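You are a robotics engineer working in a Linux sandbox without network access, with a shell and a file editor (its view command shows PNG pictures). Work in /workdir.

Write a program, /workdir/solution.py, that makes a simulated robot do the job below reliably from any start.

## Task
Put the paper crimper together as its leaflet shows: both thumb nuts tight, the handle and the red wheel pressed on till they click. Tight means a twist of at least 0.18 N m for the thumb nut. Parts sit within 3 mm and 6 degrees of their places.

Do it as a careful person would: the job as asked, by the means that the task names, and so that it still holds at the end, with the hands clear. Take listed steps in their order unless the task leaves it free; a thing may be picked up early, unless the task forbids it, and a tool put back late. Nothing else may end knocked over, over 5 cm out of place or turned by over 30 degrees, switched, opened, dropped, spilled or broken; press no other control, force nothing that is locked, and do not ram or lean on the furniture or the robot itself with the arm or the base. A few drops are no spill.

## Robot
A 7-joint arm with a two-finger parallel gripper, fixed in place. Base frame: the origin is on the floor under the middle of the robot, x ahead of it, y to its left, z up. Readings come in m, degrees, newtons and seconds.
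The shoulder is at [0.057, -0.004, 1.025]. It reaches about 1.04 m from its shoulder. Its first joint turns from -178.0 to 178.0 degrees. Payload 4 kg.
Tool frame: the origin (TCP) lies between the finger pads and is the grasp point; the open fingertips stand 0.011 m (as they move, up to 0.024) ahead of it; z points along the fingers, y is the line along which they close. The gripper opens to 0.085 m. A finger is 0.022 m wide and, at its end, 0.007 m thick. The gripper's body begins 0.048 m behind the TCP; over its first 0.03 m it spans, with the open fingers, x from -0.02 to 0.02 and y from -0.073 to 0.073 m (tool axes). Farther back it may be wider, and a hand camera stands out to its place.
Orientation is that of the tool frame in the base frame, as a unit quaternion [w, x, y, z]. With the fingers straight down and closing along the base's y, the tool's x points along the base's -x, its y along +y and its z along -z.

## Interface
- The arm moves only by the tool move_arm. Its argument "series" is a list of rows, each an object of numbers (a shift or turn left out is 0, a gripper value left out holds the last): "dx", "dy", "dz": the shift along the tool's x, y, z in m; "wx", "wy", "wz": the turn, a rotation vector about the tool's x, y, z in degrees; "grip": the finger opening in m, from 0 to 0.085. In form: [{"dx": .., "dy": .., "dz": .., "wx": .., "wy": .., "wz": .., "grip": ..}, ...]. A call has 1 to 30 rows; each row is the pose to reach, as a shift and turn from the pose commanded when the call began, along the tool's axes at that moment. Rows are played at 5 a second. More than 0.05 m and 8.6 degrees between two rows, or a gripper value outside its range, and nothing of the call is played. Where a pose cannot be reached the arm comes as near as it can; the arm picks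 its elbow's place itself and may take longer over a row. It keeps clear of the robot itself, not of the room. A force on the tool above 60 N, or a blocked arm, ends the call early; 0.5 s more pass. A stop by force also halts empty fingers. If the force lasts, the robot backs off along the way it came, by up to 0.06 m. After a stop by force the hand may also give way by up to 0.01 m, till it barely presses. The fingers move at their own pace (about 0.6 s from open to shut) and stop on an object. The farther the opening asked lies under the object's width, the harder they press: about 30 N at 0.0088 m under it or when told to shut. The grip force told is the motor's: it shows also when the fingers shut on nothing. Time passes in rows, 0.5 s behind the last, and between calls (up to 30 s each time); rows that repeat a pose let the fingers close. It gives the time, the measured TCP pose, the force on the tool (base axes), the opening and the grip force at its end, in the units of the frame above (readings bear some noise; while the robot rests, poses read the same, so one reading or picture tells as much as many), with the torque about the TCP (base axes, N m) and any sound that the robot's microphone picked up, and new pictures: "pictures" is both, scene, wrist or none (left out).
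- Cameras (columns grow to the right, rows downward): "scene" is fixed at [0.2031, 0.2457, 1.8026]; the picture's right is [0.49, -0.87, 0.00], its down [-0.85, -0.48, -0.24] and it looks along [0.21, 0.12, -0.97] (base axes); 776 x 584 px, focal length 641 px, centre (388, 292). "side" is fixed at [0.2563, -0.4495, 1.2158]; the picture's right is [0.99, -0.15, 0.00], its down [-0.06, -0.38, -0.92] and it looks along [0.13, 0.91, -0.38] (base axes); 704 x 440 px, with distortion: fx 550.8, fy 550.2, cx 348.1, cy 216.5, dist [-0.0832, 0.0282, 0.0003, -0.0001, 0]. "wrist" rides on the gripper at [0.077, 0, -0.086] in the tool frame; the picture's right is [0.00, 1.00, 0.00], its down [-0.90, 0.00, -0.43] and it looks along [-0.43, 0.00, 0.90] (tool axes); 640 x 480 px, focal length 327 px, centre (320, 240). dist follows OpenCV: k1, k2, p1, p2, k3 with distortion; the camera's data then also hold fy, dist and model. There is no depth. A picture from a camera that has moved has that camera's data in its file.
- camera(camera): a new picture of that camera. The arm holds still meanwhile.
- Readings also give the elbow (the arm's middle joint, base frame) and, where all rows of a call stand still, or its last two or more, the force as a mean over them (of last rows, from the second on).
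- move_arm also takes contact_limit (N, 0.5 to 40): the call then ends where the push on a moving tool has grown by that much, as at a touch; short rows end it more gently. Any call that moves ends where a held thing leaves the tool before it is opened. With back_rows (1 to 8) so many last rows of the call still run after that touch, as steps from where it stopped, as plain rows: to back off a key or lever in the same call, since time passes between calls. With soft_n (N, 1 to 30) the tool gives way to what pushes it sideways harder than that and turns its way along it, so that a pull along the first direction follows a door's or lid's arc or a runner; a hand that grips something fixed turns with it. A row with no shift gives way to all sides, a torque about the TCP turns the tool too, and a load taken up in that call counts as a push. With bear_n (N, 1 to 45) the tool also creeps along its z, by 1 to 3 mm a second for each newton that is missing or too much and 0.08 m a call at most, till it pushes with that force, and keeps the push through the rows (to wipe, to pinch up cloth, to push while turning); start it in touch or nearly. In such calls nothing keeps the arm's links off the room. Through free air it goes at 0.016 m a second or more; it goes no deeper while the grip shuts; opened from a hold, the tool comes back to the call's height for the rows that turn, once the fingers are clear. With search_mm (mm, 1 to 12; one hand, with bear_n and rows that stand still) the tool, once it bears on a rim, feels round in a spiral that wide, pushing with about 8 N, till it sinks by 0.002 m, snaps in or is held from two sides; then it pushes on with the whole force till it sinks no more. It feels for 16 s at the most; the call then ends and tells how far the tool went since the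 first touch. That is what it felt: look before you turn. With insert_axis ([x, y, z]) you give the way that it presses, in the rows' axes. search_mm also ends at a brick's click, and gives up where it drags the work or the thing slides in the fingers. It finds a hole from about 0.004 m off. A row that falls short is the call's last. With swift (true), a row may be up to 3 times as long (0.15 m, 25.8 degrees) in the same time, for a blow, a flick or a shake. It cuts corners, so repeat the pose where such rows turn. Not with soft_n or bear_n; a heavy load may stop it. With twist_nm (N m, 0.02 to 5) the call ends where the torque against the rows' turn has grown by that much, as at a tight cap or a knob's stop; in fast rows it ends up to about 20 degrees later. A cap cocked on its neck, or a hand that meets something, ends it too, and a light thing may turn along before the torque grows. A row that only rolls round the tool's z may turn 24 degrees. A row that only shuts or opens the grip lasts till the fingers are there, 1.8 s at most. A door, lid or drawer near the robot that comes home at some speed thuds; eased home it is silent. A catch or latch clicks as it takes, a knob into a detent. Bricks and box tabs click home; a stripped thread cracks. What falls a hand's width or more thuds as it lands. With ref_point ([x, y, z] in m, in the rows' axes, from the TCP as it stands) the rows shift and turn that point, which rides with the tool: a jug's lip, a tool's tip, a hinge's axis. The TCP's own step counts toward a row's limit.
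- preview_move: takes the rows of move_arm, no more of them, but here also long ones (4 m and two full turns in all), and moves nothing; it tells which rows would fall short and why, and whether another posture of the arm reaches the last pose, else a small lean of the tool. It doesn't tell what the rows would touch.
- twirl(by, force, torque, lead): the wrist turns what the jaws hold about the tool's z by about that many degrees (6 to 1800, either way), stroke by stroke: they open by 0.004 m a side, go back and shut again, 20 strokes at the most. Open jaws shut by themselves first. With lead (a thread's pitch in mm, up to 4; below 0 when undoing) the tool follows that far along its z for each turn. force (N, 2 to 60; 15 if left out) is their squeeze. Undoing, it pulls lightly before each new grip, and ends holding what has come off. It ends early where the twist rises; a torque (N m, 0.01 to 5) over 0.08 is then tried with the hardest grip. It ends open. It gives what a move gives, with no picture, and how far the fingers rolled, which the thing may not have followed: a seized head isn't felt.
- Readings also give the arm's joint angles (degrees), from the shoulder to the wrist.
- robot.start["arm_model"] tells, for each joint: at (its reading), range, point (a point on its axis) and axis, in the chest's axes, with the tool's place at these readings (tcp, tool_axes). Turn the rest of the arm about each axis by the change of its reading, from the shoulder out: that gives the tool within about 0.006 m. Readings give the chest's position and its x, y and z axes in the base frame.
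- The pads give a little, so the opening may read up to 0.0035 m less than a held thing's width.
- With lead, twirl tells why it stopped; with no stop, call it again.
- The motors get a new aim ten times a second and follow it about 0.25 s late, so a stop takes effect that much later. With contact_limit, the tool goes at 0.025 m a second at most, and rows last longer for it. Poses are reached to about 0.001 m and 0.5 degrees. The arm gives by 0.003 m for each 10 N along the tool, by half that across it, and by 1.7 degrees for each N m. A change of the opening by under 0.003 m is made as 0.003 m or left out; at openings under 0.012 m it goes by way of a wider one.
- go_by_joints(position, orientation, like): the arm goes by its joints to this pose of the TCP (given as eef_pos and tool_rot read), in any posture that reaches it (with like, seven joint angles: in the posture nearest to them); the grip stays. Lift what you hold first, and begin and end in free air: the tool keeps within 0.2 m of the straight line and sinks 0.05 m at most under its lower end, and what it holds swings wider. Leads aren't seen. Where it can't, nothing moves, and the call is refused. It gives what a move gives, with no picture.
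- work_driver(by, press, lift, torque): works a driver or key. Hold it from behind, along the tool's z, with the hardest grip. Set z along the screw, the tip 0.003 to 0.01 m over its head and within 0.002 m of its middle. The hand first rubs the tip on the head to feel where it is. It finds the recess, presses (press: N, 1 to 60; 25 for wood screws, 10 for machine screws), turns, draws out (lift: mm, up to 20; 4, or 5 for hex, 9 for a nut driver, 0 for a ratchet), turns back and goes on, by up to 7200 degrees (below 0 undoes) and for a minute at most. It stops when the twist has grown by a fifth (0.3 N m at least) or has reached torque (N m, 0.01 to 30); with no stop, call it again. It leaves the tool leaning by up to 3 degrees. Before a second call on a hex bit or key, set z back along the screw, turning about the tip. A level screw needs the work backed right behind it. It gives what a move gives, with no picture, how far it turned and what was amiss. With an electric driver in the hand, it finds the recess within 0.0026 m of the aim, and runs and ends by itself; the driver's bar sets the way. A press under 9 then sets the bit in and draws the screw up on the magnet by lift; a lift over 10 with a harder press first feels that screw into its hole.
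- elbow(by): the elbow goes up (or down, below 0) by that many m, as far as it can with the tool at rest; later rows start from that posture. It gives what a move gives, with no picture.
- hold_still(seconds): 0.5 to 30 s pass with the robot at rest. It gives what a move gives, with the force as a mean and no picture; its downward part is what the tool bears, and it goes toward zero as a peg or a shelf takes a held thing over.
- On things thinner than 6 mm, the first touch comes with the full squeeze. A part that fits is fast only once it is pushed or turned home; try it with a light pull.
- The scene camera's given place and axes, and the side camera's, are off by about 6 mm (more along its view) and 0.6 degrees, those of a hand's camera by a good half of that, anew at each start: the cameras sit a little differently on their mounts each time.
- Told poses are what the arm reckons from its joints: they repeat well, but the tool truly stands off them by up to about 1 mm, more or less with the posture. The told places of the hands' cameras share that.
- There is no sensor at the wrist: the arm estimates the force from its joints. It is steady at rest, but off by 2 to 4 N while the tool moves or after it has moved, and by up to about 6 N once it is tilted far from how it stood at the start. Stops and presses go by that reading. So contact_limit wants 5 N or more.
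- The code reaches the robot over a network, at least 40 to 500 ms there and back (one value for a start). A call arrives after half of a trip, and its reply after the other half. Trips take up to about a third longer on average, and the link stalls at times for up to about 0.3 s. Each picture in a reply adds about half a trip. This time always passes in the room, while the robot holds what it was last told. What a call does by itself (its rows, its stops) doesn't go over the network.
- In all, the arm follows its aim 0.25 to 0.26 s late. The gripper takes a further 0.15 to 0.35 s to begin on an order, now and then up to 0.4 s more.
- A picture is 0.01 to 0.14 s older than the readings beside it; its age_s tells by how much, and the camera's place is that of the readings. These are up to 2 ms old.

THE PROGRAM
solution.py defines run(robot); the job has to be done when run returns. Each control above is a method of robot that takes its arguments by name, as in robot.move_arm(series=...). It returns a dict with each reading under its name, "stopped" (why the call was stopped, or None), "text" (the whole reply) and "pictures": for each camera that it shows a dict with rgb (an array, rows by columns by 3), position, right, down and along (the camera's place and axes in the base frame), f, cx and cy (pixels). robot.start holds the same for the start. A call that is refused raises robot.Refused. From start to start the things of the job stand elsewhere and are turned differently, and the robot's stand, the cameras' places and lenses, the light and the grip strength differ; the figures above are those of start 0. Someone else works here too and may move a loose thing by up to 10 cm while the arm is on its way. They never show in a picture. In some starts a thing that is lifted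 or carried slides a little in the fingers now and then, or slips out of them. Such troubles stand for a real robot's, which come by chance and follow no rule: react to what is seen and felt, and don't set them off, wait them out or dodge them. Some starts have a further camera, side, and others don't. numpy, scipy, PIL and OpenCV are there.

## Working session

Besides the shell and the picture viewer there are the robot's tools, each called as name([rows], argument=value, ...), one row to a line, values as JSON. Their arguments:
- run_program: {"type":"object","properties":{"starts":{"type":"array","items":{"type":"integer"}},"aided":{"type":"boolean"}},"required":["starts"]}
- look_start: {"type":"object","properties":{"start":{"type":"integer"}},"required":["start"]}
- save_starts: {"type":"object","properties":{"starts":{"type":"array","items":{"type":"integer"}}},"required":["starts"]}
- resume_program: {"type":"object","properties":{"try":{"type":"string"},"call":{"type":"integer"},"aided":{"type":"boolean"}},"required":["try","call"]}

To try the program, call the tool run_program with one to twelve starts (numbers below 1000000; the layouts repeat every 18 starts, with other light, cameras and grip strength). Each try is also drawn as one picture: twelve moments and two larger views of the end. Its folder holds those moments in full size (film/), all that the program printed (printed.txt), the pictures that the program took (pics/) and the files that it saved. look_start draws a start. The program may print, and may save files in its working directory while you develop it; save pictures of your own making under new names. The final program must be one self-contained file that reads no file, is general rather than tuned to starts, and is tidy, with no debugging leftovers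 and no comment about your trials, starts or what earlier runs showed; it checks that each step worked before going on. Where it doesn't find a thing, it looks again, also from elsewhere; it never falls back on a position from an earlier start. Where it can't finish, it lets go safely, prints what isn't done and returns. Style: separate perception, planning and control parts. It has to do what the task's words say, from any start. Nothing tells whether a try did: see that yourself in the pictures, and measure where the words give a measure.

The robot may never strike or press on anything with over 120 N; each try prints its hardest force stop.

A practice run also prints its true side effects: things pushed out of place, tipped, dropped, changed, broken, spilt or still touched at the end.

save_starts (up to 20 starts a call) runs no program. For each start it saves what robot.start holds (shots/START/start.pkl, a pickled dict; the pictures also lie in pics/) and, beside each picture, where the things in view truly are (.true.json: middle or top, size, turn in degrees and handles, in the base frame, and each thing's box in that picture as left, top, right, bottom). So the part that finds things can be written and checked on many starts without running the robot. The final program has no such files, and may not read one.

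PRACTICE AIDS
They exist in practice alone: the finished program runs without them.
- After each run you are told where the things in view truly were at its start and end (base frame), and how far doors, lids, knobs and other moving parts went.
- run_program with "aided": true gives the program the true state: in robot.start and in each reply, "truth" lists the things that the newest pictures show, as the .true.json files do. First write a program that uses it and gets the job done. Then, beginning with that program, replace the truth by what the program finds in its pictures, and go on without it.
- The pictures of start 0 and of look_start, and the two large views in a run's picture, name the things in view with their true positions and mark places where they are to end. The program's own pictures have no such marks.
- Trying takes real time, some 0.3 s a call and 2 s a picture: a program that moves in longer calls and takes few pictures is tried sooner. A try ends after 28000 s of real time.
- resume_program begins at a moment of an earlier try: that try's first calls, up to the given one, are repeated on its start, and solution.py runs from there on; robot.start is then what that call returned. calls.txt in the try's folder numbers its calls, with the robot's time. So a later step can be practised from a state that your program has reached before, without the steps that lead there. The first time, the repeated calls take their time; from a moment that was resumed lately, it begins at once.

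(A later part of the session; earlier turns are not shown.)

```bash
cd /workdir && cat p/1_geometry.py p/2_kit.py
```

```text
"""Assembles the paper crimper as its leaflet shows.

The program has six parts: geometry, the kit (the parts' forms and places), perception (finding things in pictures
and fitting their edges), planning (grasps and paths), control (the arm's moves) and the job that ties them together.
Lengths are in m and angles in degrees, but for the parts' drawings, which are in mm.
"""
import copy
import itertools
import re
from functools import lru_cache, partial

import cv2
import numpy as np
from scipy import ndimage
from scipy.linalg import block_diag
from scipy.spatial.transform import Rotation

# ======================================================================================================================
# Geometry
# ======================================================================================================================

MM = 1e-3
X, Y, Z = np.eye(3)


def unit(v):
    v = np.asarray(v, float)
    return v / np.maximum(np.linalg.norm(v, axis=-1, keepdims=True), 1e-12)


def turn(axis, degrees):
    return Rotation.from_rotvec(unit(axis) * np.radians(degrees)).as_matrix()


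def angle_between(a, b):
    return float(np.degrees(np.arccos(np.clip(unit(a) @ unit(b), -1, 1))))


def angle_about(axis, a, b):
    return float(np.degrees(np.arctan2(np.cross(a, b) @ axis, a @ b)))


def swing(a, b):
    """The least rotation that lays direction a onto direction b."""
    axis = np.cross(a, b)
    return turn(axis if np.linalg.norm(axis) > 1e-9 else np.cross(a, (1, 2, 3.3)), angle_between(a, b))


def ramp(value, low, high):
    return np.clip((value - low) / (high - low), 0, 1)


class Pose:
    """A rigid placement: position p and rotation matrix R."""

    def __init__(self, p=(0, 0, 0), R=None):
        self.p = np.array(p, float)
        self.R = np.eye(3) if R is None else np.array(R, float)

    def __matmul__(self, other):
        if isinstance(other, Pose):
            return Pose(self.p + self.R @ other.p, self.R @ other.R)
        return np.asarray(other, float) @ self.R.T + self.p

    def inv(self):
        return Pose(-self.R.T @ self.p, self.R.T)

    def shifted(self, by):
        return Pose(self.p + by, self.R)

    def nudged(self, step):
        """Shifted by step[:3] and turned about its own origin by the rotation vector step[3:]."""
        return Pose(self.p + step[:3], Rotation.from_rotvec(step[3:]).as_matrix() @ self.R)

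    def offset_from(self, other):
        """The step that nudges the other pose onto this one."""
        return np.r_[self.p - other.p, Rotation.from_matrix(self.R @ other.R.T).as_rotvec()]

    def distance(self, other):
        """How far it is from the other pose, in m and in degrees."""
        step = self.offset_from(other)
        return float(np.linalg.norm(step[:3])), float(np.degrees(np.linalg.norm(step[3:])))

    @property
    def yaw(self):
        return float(np.degrees(np.arctan2(self.R[1, 0], self.R[0, 0])))


def spread(half, spacing):
    count = max(1, int(2 * half / spacing + 0.1))
    return (np.arange(count) + 0.5) / count * 2 * half - half


def ring(a, b, count):
    """Outward directions and tangents round a circle in the plane of a and b."""
    return [(a * np.cos(t) + b * np.sin(t), b * np.cos(t) - a * np.sin(t))
            for t in (np.arange(count) + 0.5) * 2 * np.pi / count]


class Solid:
    """A box, or with an axis a cylinder, that lies along its part's axes. It is drawn in mm."""

    def __init__(self, x, y, z, axis=None, bevel=0.0, drawn=True):
        span = np.sort(np.array([x, y, z], float), axis=1) * MM
        self.centre, self.half = span.mean(1), (span[:, 1] - span[:, 0]) / 2
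        self.axis, self.bevel, self.drawn = axis, bevel * MM, drawn
        self.across = None if axis is None else [(axis + 1) % 3, (axis + 2) % 3]
        if axis is None:
            corners = np.array(list(itertools.product((-1, 1), repeat=3)))
        else:
            corners = np.array([out + end * np.eye(3)[axis] for out, _ in ring(*np.eye(3)[self.across], 24)
                                for end in (-1, 1)])
        self.corners = self.centre + corners * self.half

    def shifted(self, by):
        moved = copy.copy(self)
        moved.centre, moved.corners = self.centre + by, self.corners + by
        return moved

    def distance(self, points):
        """Signed distances of points from the surface, below zero inside."""
        q = points - self.centre
        if self.axis is None:
            q = np.abs(q) - self.half
        else:
            q = np.stack([np.abs(q[:, self.axis]) - self.half[self.axis],
                          np.linalg.norm(q[:, self.across], axis=1) - self.half[self.across[0]]], 1)

    def hides(self, eye, points):
        """Which of the sight lines from the eye to the points pass through the solid."""
        o, d = eye - self.centre, points - eye
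        d = np.where(np.abs(d) < 1e-12, 1e-12, d)
        half = np.maximum(self.half - 0.3 * MM - 0.45 * self.bevel, 1e-5)
        a, b = (-half - o) / d, (half - o) / d
        enter, leave = np.minimum(a, b).max(1), np.maximum(a, b).min(1)
        if self.axis is not None:
            o, d, radius = o[self.across], d[:, self.across], half[self.across[0]]
            dd, do = (d ** 2).sum(1), d @ o
            root = np.sqrt(np.maximum(do ** 2 - dd * (o @ o - radius ** 2), 0))
            enter, leave = np.maximum(enter, (-do - root) / dd), np.minimum(leave, (-do + root) / dd)
        return (enter < leave) & (enter < 1) & (leave > 0)

    def skin(self, spacing):
        """Points all over the surface."""
        counts = np.ceil(2 * self.half / spacing).astype(int) + 1
        grid = np.stack(np.meshgrid(*[np.linspace(-1, 1, n) for n in counts]), -1).reshape(-1, 3)
        grid = grid[np.abs(grid).max(1) == 1]
        if self.axis is not None:
            flat = grid[:, self.across]
            grid[:, self.across] = unit(flat) * np.abs(flat).max(1, keepdims=True)
        return self.centre + grid * self.half

    def edges(self, spacing):
        """Rows of: point inside the bevel, tangent, the two faces' normals, bevel radius, side of a cylinder."""
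        rows, bevel = [], self.bevel
        for k in range(3) if self.axis is None else [self.axis]:
            along, a, b = np.roll(np.eye(3), -k, axis=0)
            steps = spread(self.half[k] - bevel, spacing)
            if self.axis is None:
                for na, nb in ((a, b), (a, -b), (-a, b), (-a, -b)):
                    core = self.centre + (na + nb) * (self.half - bevel)
                    rows += [np.r_[core + t * along, along, na, nb, bevel, 0] for t in steps]
                continue
            radius = self.half @ a
            rows += [np.r_[self.centre + t * along, along, a, b, radius, side] for t in steps for side in (-1, 1)]
            for out, tangent in ring(a, b, max(12, int(2 * np.pi * radius / spacing))):
                for end in (along, -along):
                    core = self.centre + end * (self.half[k] - bevel) + out * (radius - bevel)
                    rows.append(np.r_[core, tangent, end, out, bevel, 0])
        return np.array(rows)


def rod(axis, span, diameter, at=(0, 0), **options):
    """A cylinder along an axis; at gives its place along the other two axes, in their order."""
    spans = [(c - diameter / 2, c + diameter / 2) for c in at]
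    spans.insert(axis, span)
    return Solid(*spans, axis=axis, **options)


def hole(centre, normal, diameter):
    """The rim of a hole in a face, as edge rows."""
    return [np.r_[(np.array(centre) + out * diameter / 2) * MM, tangent, normal, normal, 0, 0]
            for out, tangent in ring(np.roll(normal, 1), np.roll(normal, 2), 20)]


def line(start, end, normal, spacing=2.0):
    """A line on a face, as edge rows."""
    start, end = np.array(start) * MM, np.array(end) * MM
    tangent = unit(end - start)
    return [np.r_[(start + end) / 2 + t * tangent, tangent, normal, normal, 0, 0]
            for t in spread(np.linalg.norm(end - start) / 2, spacing * MM)]


class Shape:
    """A thing's form: its solids and the edges that a camera can see on it."""

    def __init__(self, solids, marks=(), spacing=2.0):
        self.solids, self.marks = solids, marks
        self.corners = np.vstack([solid.corners for solid in solids])
        self.centre = (self.corners.min(0) + self.corners.max(0)) / 2
        self.radius = np.linalg.norm(self.corners - self.centre, axis=1).max()
        rows = [np.array(marks).reshape(-1, 14)]
        for solid in (s for s in solids if s.drawn):
            edges = solid.edges(spacing * MM)
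            a, b = edges[:, 6:9], edges[:, 9:12]
            corner = edges[:, :3] + (a + b) * edges[:, 12:13]
            joined = np.zeros(len(edges), bool)
            for other, probe in itertools.product(solids, (a - b, b - a)):
                if other is not solid:
                    joined |= other.distance(corner + 0.4 * MM * probe) < 0
            rows.append(edges[~joined | (edges[:, 13] != 0)])
        self.edges = np.vstack(rows)

    def outline(self, eye):
        """The edge points that face the eye, their outward directions, and which of them are silhouette."""
        e = self.edges
        core, tangent, a, b, radius, side = e[:, :3], e[:, 3:6], e[:, 6:9], e[:, 9:12], e[:, 12:13], e[:, 13]
        sight = unit(eye - core)
        facing_a, facing_b = (a * sight).sum(1), (b * sight).sum(1)
        out = np.cross(tangent, sight)
        crosswise = np.linalg.norm(out, axis=1) > 0.2
        out = unit(out) * np.where(side != 0, side, np.where((out * (a + b)).sum(1) < 0, -1, 1))[:, None]
        silhouette = (side != 0) | ((facing_a > 0) != (facing_b > 0))
        points = core + radius * np.where(silhouette[:, None], out, unit(a + b))
        keep = crosswise & (silhouette | (np.minimum(facing_a, facing_b) > 0.15))
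        keep[keep] = ~self.hides(eye, points[keep])
        return points[keep], tangent[keep], out[keep], silhouette[keep]

    def hides(self, eye, points):
        hidden = np.zeros(len(points), bool)
        for solid in self.solids:
            hidden |= solid.hides(eye, points)
        return hidden

    def distance(self, points):
        return np.min([solid.distance(points) for solid in self.solids], axis=0)

    @lru_cache(maxsize=None)
    def skin(self, spacing):
        return np.vstack([solid.skin(spacing) for solid in self.solids])


# ======================================================================================================================
# The kit and the hand
# ======================================================================================================================
# The frame's x runs along the rollers toward the wheel, its y away from the red stripe, its z up from the bench.

BENCH = 0.74
TRAY_FLOOR = 4 * MM
TRAY_RIM = 12 * MM
THREAD_PITCH_MM = 1.0
SIDES = (1, -1)
CORNERS = list(itertools.product(SIDES, SIDES))
LEVEL = np.eye(3)


class Grip:
    """A way to hold a part: the line of closing, the point between the pads, the width there, and how far past
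    that point the fingertips may reach, best first. Measures are in mm."""

    def __init__(self, closing, centre, width, bites, cost=0.0):
        self.closing, self.centre, self.width = closing, np.array(centre) * MM, width * MM
        self.bites, self.cost = np.array(bites) * MM, cost


class Kind:
    """A sort of thing. rests are the ways in which it can lie, the usual ones first; flips are the axes about which
    half a turn leaves it the same, axis is the one that it is round about, lookalike is a move that leaves all but
    its details in place, and bulk is the shape that the hand keeps clear of."""

    def __init__(self, name, colour, shape, rests=(LEVEL,), usual=1, flips=(), axis=None, lookalike=None, grips=(),
                 bulk=None):
        self.name, self.colour, self.shape, self.rests, self.usual = name, colour, shape, rests, usual
        self.axis, self.lookalike, self.grips, self.bulk = axis, lookalike, grips, bulk or shape
        self.flips = [LEVEL] + [turn(flip, 180) for flip in flips]
        self.long = shape.radius > 0.05

    def twins(self, step=15):
        """The rotations that leave it the same."""
        rolls = [LEVEL] if self.axis is None else [turn(self.axis, a) for a in range(0, 360, step)]
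        return [flip @ roll for flip in self.flips for roll in rolls]

    def turned(self, pose, R):
        """The pose with its middle kept and another rotation."""
        return Pose(pose @ self.shape.centre - R @ self.shape.centre, R)

    def nearest_twin(self, pose, like):
        """Of the poses that show the thing just as pose does, the one that is turned least from like."""
        twins = []
        for flip in self.flips:
            R = pose.R @ flip
            if self.axis is not None:
                R = swing(like.R @ self.axis, R @ self.axis) @ like.R
            twins.append(self.turned(pose, R))
        return min(twins, key=lambda twin: twin.distance(like)[1])

    def misfit(self, pose, like):
        """How far its farthest point lies from where it would be at another pose."""
        corners = self.shape.corners
        return float(np.linalg.norm(self.nearest_twin(pose, like) @ corners - like @ corners, axis=1).max())

    def yaws(self, rest, step):
        """The turns about the vertical that differ from each other when it lies that way."""
        if self.axis is not None and abs(Z @ rest @ self.axis) > 0.99:
            return [0.0]
        lying, turned = Pose(R=rest), Pose(R=turn(Z, 180) @ rest)
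        return np.arange(0, 180 if self.nearest_twin(turned, lying).distance(lying)[1] < 1 else 360, step)

    def resting(self, rest, yaw, place, floor):
        """Its pose when it lies on a floor with its middle over a place."""
        R = turn(Z, yaw) @ rest
        return Pose(np.r_[place[:2] - (R @ self.shape.centre)[:2], floor - (self.shape.corners @ R[2]).min()], R)


class Thing:
    """One thing of a kind, at a pose in the base frame. One that lies askew keeps the views that it was fitted to."""

    def __init__(self, kind, pose, quality=1.0, views=()):
        self.kind, self.pose, self.quality, self.views = kind, pose, quality, list(views)

    @property
    def centre(self):
        return self.pose @ self.kind.shape.centre

    @property
    def foot(self):
        return (self.pose @ self.kind.shape.corners)[:, 2].min()


def frame_shape():
    solids = [Solid((-95, 95), (-74.4, 74.4), (2.2, 11.9), bevel=1.4)]
    solids += [Solid((s * 68, s * 79.8), (-8.5, 8.5), (11.9, 34.4), bevel=1.4) for s in SIDES]
    for s, t in CORNERS:
        solids += [Solid((s * 68, s * 79.8), (t * 8.5, t * 26.6), (11.9, 107), bevel=1.4),
                   rod(2, (11.9, 54), 11.8, (s * 50, t * 47)),
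                   rod(2, (54, 65.6), 5.7, (s * 50, t * 47), bevel=1.5),
                   rod(2, (107, 128.8 if s == t else 114.2), 5.6, (s * 74, t * 18), bevel=1.5, drawn=s != t)]
    stripe = [(-30, -73.4, 11.9), (-30, -62.1, 11.9), (30, -62.1, 11.9), (30, -73.4, 11.9)]
    return Shape(solids, [row for a, b in zip(stripe, stripe[1:]) for row in line(a, b, Z)], spacing=3)


def tray_kind(name, length, width, fixtures=()):
    """A tray; the hand gives its rim 2 mm more room, since its pose is less sure than a part's."""
    def shape(margin):
        x, y, top, wall = length / 2 + margin, width / 2 + margin, TRAY_RIM / MM, 4 + 2 * margin
        solids = [Solid((-x + 1, x - 1), (-y + 1, y - 1), (0, TRAY_FLOOR / MM), drawn=False), *fixtures]
        for s in SIDES:
            solids += [Solid((s * x, s * (x - wall)), (-y, y), (0, top), bevel=1.5),
                       Solid((-x, x), (s * y, s * (y - wall)), (0, top), bevel=1.5)]
        return Shape(solids, spacing=8)

    return Kind(name, "blue", shape(0), flips=[Z], bulk=shape(2))


def roller_shape(body, extra=()):
    return Shape([body, *[rod(0, (s * 60, s * 84.6), 15.8, bevel=0.5) for s in SIDES], *extra])


UPSIDE_DOWN, ON_SIDE, ON_END = turn(X, 180), turn(X, 90), turn(Y, 90)
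CHOCKS = [Solid((x - 4, x + 4), (y - 2, y + 2), (4, 23), drawn=False) for x in (-56, 37) for y in (3, 46, 75, 117)]
RIBS = [Solid((s * 46, s * 54), (-102, -42), (4, 12), drawn=False) for s in SIDES]
ROLLER_GRIPS = [Grip(Y, (x, 0, 0), 35, (13, 10, 7), cost=abs(x) / 10) for x in (0, -22, 22)]

FRAME = Kind("frame", "teal", frame_shape())
TRAYS = [tray_kind("fittings tray", 280, 290), tray_kind("roller tray", 250, 270, CHOCKS + RIBS)]
FLUTED = Kind("fluted roller", "steel",
              roller_shape(rod(0, (-60.8, 60.8), 35.8, bevel=0.3),
                           [rod(0, (-62.9, 62.9), 31, bevel=1), rod(0, (84.6, 105.4), 9.4, bevel=2.5)]),
              axis=X, lookalike=Pose(R=turn(Z, 180)), grips=ROLLER_GRIPS)
RUBBER = Kind("rubber roller", "red", roller_shape(rod(0, (-62.6, 62.6), 35.9, bevel=3.6)),
              flips=[Z], axis=X, grips=ROLLER_GRIPS)
TABLE = Kind("feed table", "white",
             Shape([Solid((-43, 43), (-23, 23), (0, 4.7))] + [Solid((s * 43, s * 57), (-23, 23), (0, 17.8)) for s in SIDES],
                   [row for s in SIDES for row in hole((s * 50, 0, 17.8), Z, 6.8) + hole((s * 50, 0, 0), -Z, 6.8)]),
             rests=(LEVEL, UPSIDE_DOWN, ON_SIDE), flips=[Z], lookalike=Pose(17.8 * MM * Z, UPSIDE_DOWN),
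             grips=[Grip(X, (s * 50, t * 6, 11), 14, (4, 1, -2)) for s, t in CORNERS]
             + [Grip(Y, (s * x, 0, z), 46, (6, 3, 0), cost) for s in SIDES for x, z, cost in ((45, 9, 0.5), (49, 3, 1.5))])
BLOCK = Kind("bearing block", "gold",
             Shape([Solid((-6.8, 6.8), (-7.9, 7.9), (0, 20), bevel=0.5)]
                   + [Solid((s * 6.8, s * 9.8), (-12.9, 12.9), (0, 20), bevel=1) for s in SIDES],
                   [row for s, t in CORNERS for row in line((s * 6.8, -7, 10 + t * 10), (s * 6.8, 7, 10 + t * 10), t * Z, 1.5)],
                   spacing=1.5),
             rests=(LEVEL, ON_END, ON_SIDE), flips=[X, Y, Z],
             grips=[Grip(X, (0, 0, 10), 19.6, (4, 2, 0, -2)), Grip(Y, (0, 0, 10), 25.8, (6, 4, 2), cost=1),
                    Grip(Z, (0, 0, 10), 20, (5, 3, 1), cost=1)])
BRIDGE = Kind("bridge plate", "teal",
              Shape([Solid((-82.9, 82.9), (-27, 27), (0, 7.9))] + [rod(2, (7.9, 16.5), 6, (s * 28, 0), bevel=1.5) for s in SIDES],
                    [row for s, t in CORNERS
                     for row in hole((s * 74, t * 18, 7.9), Z, 7.3) + hole((s * 74, t * 18, 0), -Z, 7.3)]),
              rests=(LEVEL, UPSIDE_DOWN), flips=[Z], lookalike=Pose(7.9 * MM * Z, UPSIDE_DOWN),
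              grips=[Grip(Y, (x, 0, 4), 54, (8, 5, 3.3, 1.8), cost=abs(x) / 10) for x in (0, -18, 18, -36, 36, -60, 60)])
NUT = Kind("thumb nut", "black",
           Shape([rod(2, (4.9, 16), 25.4, bevel=0.3), rod(2, (0, 4.9), 15.4)],
                 hole((0, 0, 16), Z, 6.4) + hole((0, 0, 0), -Z, 6.4), spacing=1.5),
           rests=(LEVEL, UPSIDE_DOWN, ON_SIDE), axis=Z, grips=[Grip(X, (0, 0, 10.5), 26.3, (7, 5, 3, 0.5))])
HANDLE = Kind("carrying handle", "black",
              Shape([Solid((-34.9, 34.9), (-7, 7), (24.2, 35.7), bevel=2.4)]
                    + [Solid((s * 21.1, s * 34.9), (-7, 7), (0, 24.2)) for s in SIDES]),
              rests=(LEVEL, ON_SIDE, UPSIDE_DOWN), usual=2, flips=[Z],
              grips=[Grip(X, (0, 0, 22), 70, (8, 4, 0, -3.5)), Grip(Y, (0, 0, 30), 14, (9, 6, 3), cost=0.3)])
WHEEL = Kind("turning wheel", "red", Shape([rod(2, (8.5, 26), 46.3, bevel=3), rod(2, (0, 8.5), 20)], hole((0, 0, 0), -Z, 10)),
             rests=(LEVEL, UPSIDE_DOWN, ON_SIDE), axis=Z, grips=[Grip(X, (0, 0, 17.5), 47, (10, 7, 4))])

PARTS = [FLUTED, RUBBER, TABLE, BLOCK, BRIDGE, NUT, HANDLE, WHEEL]
LEAFLET = Kind("leaflet", "white", Shape([Solid((-290, 290), (0, 20), (0, 310), drawn=False)]))
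LEAFLET_STAND = Pose((0, 0.115, 0), turn(X, -26))
TRAY_SPOTS = [(0.28, -0.04, 0), (-0.27, -0.04, 0)]


class Seat:
    """A part's place on the frame. It goes in along the way and is guided over the last mm of travel. Over the last
    snug mm it has to be screwed or pressed; it is let go so many mm short where the fingers can't follow it."""

    def __init__(self, name, kind, place, travel, way=-Z, attitude=LEVEL, snug=0.0, short=0.0):
        self.name, self.kind, self.pose = name, kind, Pose(np.array(place) * MM, attitude)
        self.way, self.travel, self.snug, self.short = way, travel * MM, snug * MM, short * MM


SEATS = [Seat("fluted roller", FLUTED, (0, 0, 42.3), 73),
         Seat("back feed table", TABLE, (0, 47, 54), 11.6),
         Seat("front feed table", TABLE, (0, -47, 54), 11.6),
         Seat("lower left bearing block", BLOCK, (-73.9, 0, 50.2), 56.8, short=5),
         Seat("lower right bearing block", BLOCK, (73.9, 0, 50.2), 56.8, short=5),
         Seat("rubber roller", RUBBER, (0, 0, 78.2), 37),
         Seat("upper left bearing block", BLOCK, (-73.9, 0, 86.2), 20.8, short=5),
         Seat("upper right bearing block", BLOCK, (73.9, 0, 86.2), 20.8, short=5),
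         Seat("bridge plate", BRIDGE, (0, 0, 107), 21.8),
         Seat("left thumb nut", NUT, (-74, -18, 115), 13.8, snug=6),
         Seat("right thumb nut", NUT, (74, 18, 115), 13.8, snug=6),
         Seat("carrying handle", HANDLE, (0, 0, 115), 8.5, snug=2.5),
         Seat("red wheel", WHEEL, (85, 0, 42.3), 20.4, way=-X, attitude=ON_END, snug=3)]


@lru_cache(maxsize=None)
def assembly(count):
    """The frame with so many of its upright parts on it, as one thing."""
    parts = [solid.shifted(seat.pose.p) for seat in SEATS[:count] for solid in seat.kind.shape.solids]
    return Kind(FRAME.name, FRAME.colour, Shape(FRAME.shape.solids + parts, FRAME.shape.marks, spacing=3))


FULL_OPENING = 0.085
CAMERA_MOUNT = Pose((0.0772, 0, -0.0861), turn(Y, -25.5) @ turn(Z, 90))


def fingertip(gap):
    """How far the fingertips stand ahead of the TCP at this opening."""
    return (np.sqrt(57.1 ** 2 - (gap / MM / 2 - 5) ** 2) - 31.9) * MM


@lru_cache(maxsize=None)
def hand_shapes(gap_mm):
    """The pads, the rest of the fingers, and the hand's body with its camera, in the tool frame."""
    half, tip = gap_mm / 2, fingertip(gap_mm * MM) / MM
    pads, links = [], []
    for s in SIDES:
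        pads.append(Solid((-11, 11), (s * half, s * (half + 7)), (tip - 38, tip), drawn=False))
        links += [Solid((-8, 8), (s * (half + 7), s * (half + 14)), (tip - 38, tip - 7), drawn=False),
                  Solid((-14, 14), (s * (half + 2), s * (half + 33)), (tip - 58, tip - 35), drawn=False),
                  Solid((-20, 20), (s * (half + 2), s * (half + 16)), (-60, tip - 40), drawn=False)]
    body = [Solid((-20, 20), (-73, 73), (-80, -48), drawn=False), rod(2, (-145, -66), 78, drawn=False),
            rod(2, (-330, -145), 94, drawn=False), Solid((55, 124), (-30, 30), (-130, -72), drawn=False)]
    return Shape(pads), Shape(links), Shape(body)


OPEN_PADS = Kind("open pads", "black",
                 Shape([Solid((-11.1, 11.1), (s * 43.2, s * 49.9), (-25.8, 12.2)) for s in SIDES],
                       [row for s in SIDES for row in line((11.1, s * 43, 8.7), (11.1, s * 50, 8.7), X, 0.6)], spacing=1.5))
```

```bash
cd /workdir && cat p/4_planning.py
```

```text
# ======================================================================================================================
# Planning
# ======================================================================================================================

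SHOULDER = np.array([0.06, 0, 1.025])
UPPER_ARM, FOREARM, WRIST_TO_TCP = 0.4208, 0.3144, 0.3095
REACH = 0.727
LOOKOUT_HEIGHT = 1.1
REGRIP_COST = 2.5
PROP_ANGLE = 75
FINGERS_DOWN = turn(Y, 180)


def joint_angles(tool):
    """The joints' angles for a tool pose, with the elbow upright."""
    wrist = tool.p - WRIST_TO_TCP * tool.R[:, 2] - SHOULDER
    span = min(np.linalg.norm(wrist), REACH)
    base = np.arctan2(wrist[1], wrist[0])
    elbow = np.arccos(np.clip((span ** 2 - UPPER_ARM ** 2 - FOREARM ** 2) / (2 * UPPER_ARM * FOREARM), -1, 1))
    shoulder = (np.arctan2(np.hypot(*wrist[:2]), wrist[2])
                - np.arctan2(FOREARM * np.sin(elbow), UPPER_ARM + FOREARM * np.cos(elbow)))
    cb, sb, cp, sp = np.cos(base), np.sin(base), np.cos(shoulder + elbow), np.sin(shoulder + elbow)
    rest = np.array([[cb * cp, sb * cp, -sp], [-sb, cb, 0], [cb * sp, sb * sp, cp]]) @ tool.R
    return np.degrees([base, shoulder, 0, elbow, -np.arctan2(rest[1, 2], rest[0, 2]),
                       np.arccos(np.clip(rest[2, 2], -1, 1)), -np.arctan2(-rest[2, 1], rest[2, 0])])


def attitude(q):
    """The tool's rotation at these joint angles."""
    return turn(Z, q[0]) @ turn(Y, q[1] + q[3]) @ turn(Z, -q[4]) @ turn(Y, q[5]) @ turn(Z, 180 - q[6])


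def stretch(tool):
    return np.linalg.norm(tool.p - WRIST_TO_TCP * tool.R[:, 2] - SHOULDER)


def lean(tool):
    return np.degrees(np.arccos(np.clip(-tool.R[2, 2], -1, 1)))


def strain(tool):
    """How awkward a pose is for the arm: 0 when it is easy, infinite when it is beyond it."""
    if lean(tool) > 67 or stretch(tool) > REACH:
        return np.inf
    q = np.abs(joint_angles(tool))
    if q[3] > 141 or not 12 < q[5] < 111 or q[4] > 120 or q[6] > 166:
        return np.inf
    return (2 * ramp(stretch(tool), 0.69, REACH) + ramp(q[3], 122, 141) + 2 * ramp(-q[5], -28, -10) + ramp(q[5], 100, 111)
            + 3 * ramp(q[4], 70, 120) + 1.5 * ramp(q[6], 125, 166) + 0.2 * q[6] / 180)


def within_reach(tool):
    """The pose, drawn in toward the shoulder as far as the arm's length asks."""
    wrist = tool.p - WRIST_TO_TCP * tool.R[:, 2] - SHOULDER
    excess = np.hypot(*wrist[:2]) - np.sqrt(max((REACH + 2 * MM) ** 2 - wrist[2] ** 2, 0.01))
    return tool.shifted(-max(excess, 0) * unit(wrist * (1, 1, 0)))


class Obstacles:
    """The things that the hand has to keep clear of, as points on their surfaces."""
    CELL = 0.005

    def __init__(self, scene, but=None):
        things = scene.things(but) + [scene.leaflet()] if scene.frame else []
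        spacings = [(12 if thing.kind is LEAFLET else 5 if thing.kind in TRAYS else 3) * MM for thing in things]
        self.clouds = [SHOULDER[None]] + [t.pose @ t.kind.bulk.skin(spacing) for t, spacing in zip(things, spacings)]
        self.middles = np.array([(cloud.min(0) + cloud.max(0)) / 2 for cloud in self.clouds])
        self.radii = np.array([np.linalg.norm(np.ptp(cloud, axis=0)) / 2 for cloud in self.clouds])

    def plus(self, thing):
        """These obstacles and one more."""
        more = copy.copy(self)
        more.clouds = self.clouds + [thing.pose @ thing.kind.shape.skin(3 * MM)]
        more.middles, more.radii = np.vstack([self.middles, thing.centre]), np.r_[self.radii, thing.kind.shape.radius]
        return more

    def clearance(self, shape, pose, enough):
        """How far a shape at a pose stays from the obstacles and the bench; no more than enough is told."""
        corners = pose @ shape.corners
        low, high = corners.min(0) - enough, corners.max(0) + enough
        gaps = np.linalg.norm(self.middles - np.clip(self.middles, low, high), axis=1)
        least = min(enough, corners[:, 2].min() - BENCH)
        for index in np.flatnonzero(gaps < self.radii):
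            cloud = self.clouds[index]
            near = cloud[((cloud > low) & (cloud < high)).all(1)]
            if len(near):
                least = min(least, shape.distance(pose.inv() @ near).min())
        return least

    def crowding(self, tool, gap):
        """How cramped the hand is at a pose: 0 with room to spare, infinite when it might touch."""
        cost = 0
        for shape, (least, enough) in zip(hand_shapes(round(gap / MM)), ((1.2, 3), (2.5, 6), (6, 15))):
            room = self.clearance(shape, tool, enough * MM) / MM
            if room < least:
                return np.inf
            cost += ramp(-room, -enough, -least)
        return cost

    def heights(self, margin):
        """A map of the highest point within a margin of each cell, over 2.4 m round the robot."""
        points = np.vstack(self.clouds)
        tops = np.full((480, 480), BENCH, np.float32)
        np.maximum.at(tops, self.cells(points), points[:, 2])
        return cv2.dilate(tops, np.ones((2 * int(margin / self.CELL) + 1,) * 2, np.uint8))

    def cells(self, points):
        return tuple(np.clip(np.round(points[..., axis] / self.CELL).astype(int) + 240, 0, 479) for axis in (0, 1))


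def lookout(azimuth, roll):
    """A pose high over the bench, with the wrist camera looking outward and the last joint on the side of roll."""
    joints = np.array([azimuth, 0, 0, 90, 0, 90, np.copysign(140, roll)])
    return Pose(turn(Z, azimuth) @ (0.42, 0, LOOKOUT_HEIGHT), attitude(joints))


def route(start, roll, goal, obstacles, gap, load=None):
    """Waypoints from one pose to another, over the obstacles, with the wrist turning as its joints allow. roll is
    the last joint's angle at the start, and load the held thing, in the tool frame."""
    points = np.vstack([shape.skin(0.012) for shape in hand_shapes(round(gap / MM))]
                       + ([load.pose @ load.kind.shape.skin(0.008)] if load else []))
    tops, steps = obstacles.heights(0.02), np.linspace(0, 1, 31)
    first, last = joint_angles(start), joint_angles(goal)
    first[6] += 360 * round((roll - first[6]) / 360)
    poses = [Pose(start.p + t * (goal.p - start.p), attitude(first + t * (last - first))) for t in steps]
    poses[0], poses[-1] = start, goal
    lift = np.zeros(len(steps))
    for _ in range(2):
        lifted = [within_reach(pose.shifted(up * Z)) @ points for pose, up in zip(poses, lift)]
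        lift = roof(np.maximum(lift + [(tops[obstacles.cells(p)] - p[:, 2]).max() + 0.018 for p in lifted], 0))
    return [start] + [within_reach(pose.shifted(up * Z)) for pose, up in zip(poses, lift)] + [goal]


def roof(values):
    """The lowest line over the values that has no dip."""
    top, at = values.copy(), np.arange(len(values))
    for i, j in itertools.combinations(at, 2):
        top[i:j + 1] = np.maximum(top[i:j + 1], np.interp(at[i:j + 1], (i, j), (values[i], values[j])))
    return top


def viewpoint(target, distance, roll, obstacles, heading=None):
    """An easy tool pose from which the wrist camera has a target clear of the fingers, along a heading if given."""
    options = []
    for yaw in range(0, 360, 15) if heading is None else heading + np.arange(-45, 46, 15):
        for tilt in (0, -15, 15, -30, 30):
            R = turn(Z, yaw) @ turn(Y, -tilt) @ FINGERS_DOWN
            pose = Pose(target - R @ (CAMERA_MOUNT @ (distance * (Z - 0.17 * Y))), R)
            detour = abs(joint_angles(pose)[6] - roll) / 120 if heading is None else abs(yaw - heading) / 20
            options.append((strain(pose) + abs(tilt) / 15 + detour, pose))
    for cost, pose in sorted(options, key=lambda option: option[0]):
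        if cost < np.inf and obstacles.crowding(pose.shifted(-0.02 * Z), FULL_OPENING) < 1:
            return pose
    return None


class Grasp:
    """How a part is moved: by which grip, with the tool where in the part's own frame, from which pose to which
    (each as the twin that suits the hand), and with what opening the fingers come up to it. A direct grasp takes it
    to its seat; a guided one takes up a part that is already on its way in; one that props the part on its end
    also tells the flat pose that it is then lowered to."""

    def __init__(self, grip, hand, source, target, back, gap, cost):
        self.grip, self.hand, self.source, self.target = grip, hand, source, target
        self.back, self.gap, self.cost = back, gap, cost
        self.direct, self.guided, self.flat = True, False, None


@lru_cache(maxsize=None)
def hand_poses(kind):
    """Every way to hold a part: the grip, the tool's pose in the part's frame, and a cost."""
    ways = []
    for grip in kind.grips:
        across = np.roll(grip.closing, 1)
        rolled_alike = kind.axis is not None and abs(kind.axis @ grip.closing) > 0.5
        for side, angle in itertools.product(SIDES, [0] if rolled_alike else range(0, 360, 15)):
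            y, z = side * grip.closing, turn(grip.closing, angle) @ across
            for rank, bite in enumerate(grip.bites):
                hand = Pose(grip.centre + (bite - fingertip(grip.width)) * z, np.c_[np.cross(y, z), y, z])
                ways.append((grip, hand, grip.cost + 0.5 * rank))
    return ways


class Station:
    """One end of a move: a part's pose there, what is round it, where the hand comes from, and the tool poses
    that have been tried before. A part that is propped up there is then laid over to another station."""

    def __init__(self, thing, obstacles, back, upright=False, tried=(), then=None):
        self.kind, self.back, self.upright, self.then = thing.kind, back, upright, then or self
        self.tried = [tool for tool in tried if np.linalg.norm(tool.p - thing.centre) < 0.06]
        self.others, self.obstacles = obstacles, obstacles.plus(thing)
        self.twins = [thing.kind.turned(thing.pose, thing.pose.R @ twin) for twin in thing.kind.twins()]
        self.ups = np.array([twin.R[2] for twin in self.twins])
        self.steady = thing.kind.axis is None or abs(thing.pose.R[2] @ thing.kind.axis) > 0.9
        self.options, self.best = lru_cache(None)(self.options), lru_cache(None)(self.best)

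    def options(self, hand):
        """The twins that the arm can serve with the hand placed so on the part, with their costs, easiest first."""
        options = []
        for index in np.flatnonzero(self.ups @ hand.R[:, 2] < (-0.995 if self.upright else -0.2)):
            tool = self.twins[index] @ hand
            repeats = sum(np.less(tool.distance(other), (5 * MM, 10)).all() for other in self.tried)
            cost = strain(tool) + 1.2 * (lean(tool) / 30) ** 1.5 + 1.5 * repeats
            if cost < np.inf and strain(tool.shifted(self.back)) < np.inf:
                options.append((cost, self.twins[index]))
        return sorted(options, key=lambda option: option[0])

    def best(self, hand, grip, plays):
        """The cheapest of the options that leaves the hand room and has nothing else between the fingers: its cost,
        its twin, and the fingers' opening."""
        best, pads = (np.inf, None, None), hand_shapes(round(grip.width / MM))[0]
        for (cost, twin), (rank, play) in itertools.product(self.options(hand), enumerate(plays)):
            tool, gap = twin @ hand, min(grip.width + 2 * play, FULL_OPENING)
            cost += 0.4 * rank
            for back, opening in ((0, grip.width + 6 * MM), (0, gap), (0.3, gap), (0.6, gap), (1, gap)):
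                if cost < best[0]:
                    cost += self.obstacles.crowding(tool.shifted(back * self.back), opening) * (0.5 if back == 0 else 0.1)
            if cost < best[0] and self.others.clearance(pads, tool, MM) >= MM:
                best = (cost, twin, gap)
        return best


def plan_grasp(source, target):
    """The best grasp that takes a part from one station to another, or None."""
    candidates = []
    for grip, hand, cost in hand_poses(source.kind):
        picks = source.options(hand)
        places = picks and target.options(hand)
        if places:
            candidates.append((cost + picks[0][0] + places[0][0], cost, grip, hand))
    best = None
    for least, cost, grip, hand in sorted(candidates, key=lambda candidate: candidate[0]):
        if best and least >= best.cost:
            break
        pick_cost, pick, gap = source.best(hand, grip, (9 * MM, 5 * MM))
        if pick_cost < np.inf:
            place_cost, place, _ = target.best(hand, grip, (4 * MM,))
            if cost + pick_cost + place_cost < (best.cost if best else np.inf):
                best = Grasp(grip, hand, pick, place, source.back, gap, cost + pick_cost + place_cost)
    return best


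def loose_station(scene, thing):
    obstacles = Obstacles(scene, but=thing)
    top = obstacles.heights(0.01)[obstacles.cells(thing.pose @ thing.kind.shape.skin(0.008))].max()
    return Station(thing, obstacles, max(0.04, top + 0.015 - thing.foot) * Z, tried=scene.gripped)


def seat_station(scene, seat, leaving, short):
    frame = scene.frame.pose
    part = Thing(seat.kind, frame @ seat.pose.shifted(-short * seat.way))
    back = -(seat.travel + 0.015) * frame.R @ seat.way
    return Station(part, Obstacles(scene, but=leaving), back, upright=seat.kind is NUT)


def spare_poses(scene, kind, obstacles, rests, count):
    """For each way that a part may lie, its poses at a count of clear and handy spots on and between the trays."""
    between = Pose(np.mean([tray.pose.p for tray in scene.trays or [scene.frame]], axis=0), scene.frame.pose.R)
    areas = [(tray.pose, BENCH + TRAY_FLOOR) for tray in scene.trays] + [(between, BENCH)]
    spots = np.array([(x, y, floor) for pose, floor in areas for x, y, _ in pose @ grid(0.1 * X, 0.1 * Y, 0.02)])
    tops = [obstacles.heights(margin) for margin in (0.005, 0.02, 0.045)]
    for rest, yaw in [(rest, yaw) for rest in rests for yaw in kind.yaws(rest, 45)]:
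        lying = kind.resting(rest, yaw, np.zeros(3), 0)
        cells = obstacles.cells(spots + (lying @ kind.shape.skin(0.008))[:, None])
        touching, near, far = (top[cells].max(0) > spots[:, 2] + 3 * MM for top in tops)
        costs = 1.0 * near + 0.06 * far + 0.1 * (spots[:, 2] == BENCH) + np.abs(np.hypot(*spots.T[:2]) - 0.55)
        costs[touching] = np.inf
        for _ in range(count):
            if costs.min() < np.inf:
                spot = spots[costs.argmin()]
                costs[np.linalg.norm(spots - spot, axis=1) < 0.07] = np.inf
                yield lying.shifted(spot)


def spare_stations(scene, thing):
    """The ways to lay a part down for a new grip. A plate that lies on its back is turned over by way of one end."""
    kind, obstacles = thing.kind, Obstacles(scene, but=thing)

    def stations(rests, count):
        return [Station(Thing(kind, pose), obstacles, 0.04 * Z) for pose in spare_poses(scene, kind, obstacles, rests, count)]

    def propped(flat, side):
        end = Pose(side * kind.shape.corners[:, 0].max() * X)
        pose = flat.twins[0] @ end @ Pose(R=turn(Y, side * PROP_ANGLE)) @ end.inv()
        return Station(Thing(kind, pose), obstacles, 0.04 * Z, then=flat)

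    if kind in (TABLE, BRIDGE) and thing.pose.R[2, 2] < -0.5:
        return stations([UPSIDE_DOWN], 4) + [propped(flat, side) for flat in stations([LEVEL], 1) for side in SIDES]
    return stations(kind.rests, 1)


def laying_over(tool, load):
    """The tool poses that lower a load, propped on one end, nearly onto its face. The load swings between the pads,
    and once it is under way the hand comes upright."""
    part = tool @ load.pose
    foot = min(part @ load.kind.shape.corners, key=lambda corner: corner[2])
    pivot = part @ load.grasp.grip.centre
    lowering, righting = (Rotation.from_matrix(swing(a, b)) for a, b in ((part.R[:, 2], Z), (tool.R[:, 2], -Z)))
    turns = [(lowering ** share, righting ** ramp(share, 0.3, 0.9)) for share in np.linspace(0.1, 0.9, 9)]
    return [Pose(foot + lowered.apply(pivot - foot) + righted.apply(tool.p - pivot), righted.as_matrix() @ tool.R)
            for lowered, righted in turns]


def plan_push(scene, thing, seat):
    """The grasp that takes a part which stands in its guide all the way home, or None."""
    station = seat_station(scene, seat, thing, 0)
    grasp = plan_grasp(station, station)
    if grasp:
        grasp.source, grasp.target, grasp.guided = seat.kind.nearest_twin(thing.pose, grasp.source), grasp.source, True
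    return grasp


def plan_move(scene, thing, seat, regrips):
    """The first grasp of the best way to bring a part to its seat: directly, or by way of one or two new grips."""
    best = scene.in_guide(seat, thing) and plan_push(scene, thing, seat)
    if best:
        return best
    source, goal = loose_station(scene, thing), seat_station(scene, seat, thing, seat.short)
    best = plan_grasp(source, goal)
    if not regrips or best and best.cost < 2 * REGRIP_COST:
        return best
    stops, ahead = spare_stations(scene, thing), [(0, goal)]
    for usable in ([stop for stop in stops if stop.steady], stops):
        legs = [(plan_grasp(stop.then, station), cost, stop) for stop in usable for cost, station in ahead]
        ahead = sorted(((cost + leg.cost + REGRIP_COST, stop) for leg, cost, stop in legs if leg), key=lambda a: a[0])
        for cost, stop in ahead:
            first = plan_grasp(source, stop) if not best or cost < best.cost else None
            if first and (not best or cost + first.cost < best.cost):
                best, first.cost, first.direct = first, cost + first.cost, False
                first.flat = None if stop.then is stop else stop.then.twins[0]
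        if best and best.cost < 4.6 * REGRIP_COST:
            break
        ahead = [(0, goal)] + ahead[:8]
    return best


def hover_pose(grasp, kind, obstacles):
    """The pose over a grasp, or a little aside, from which the wrist camera has most of the part in its picture."""
    above = (grasp.source @ grasp.hand).shifted(grasp.back)
    shifts = [aside * unit(above.R[:, 0] * (1, 1, 0)) + up * Z for aside in (0, 0.04, 0.08) for up in 0.03 * np.arange(1, 5)]
    poses = [within_reach(above.shifted(shift)) for shift in shifts]

    def cut_off(tool):
        points = ((tool @ CAMERA_MOUNT).inv() @ grasp.source) @ kind.shape.skin(0.008)
        return (np.abs(points[:, :2]) > points[:, 2:] * (0.88, 0.63)).any(1).mean()

    clear = [tool for tool in poses[4:] if strain(tool) + obstacles.crowding(tool, grasp.gap) < np.inf]
    return min(poses[:4] + clear, key=cut_off)
```

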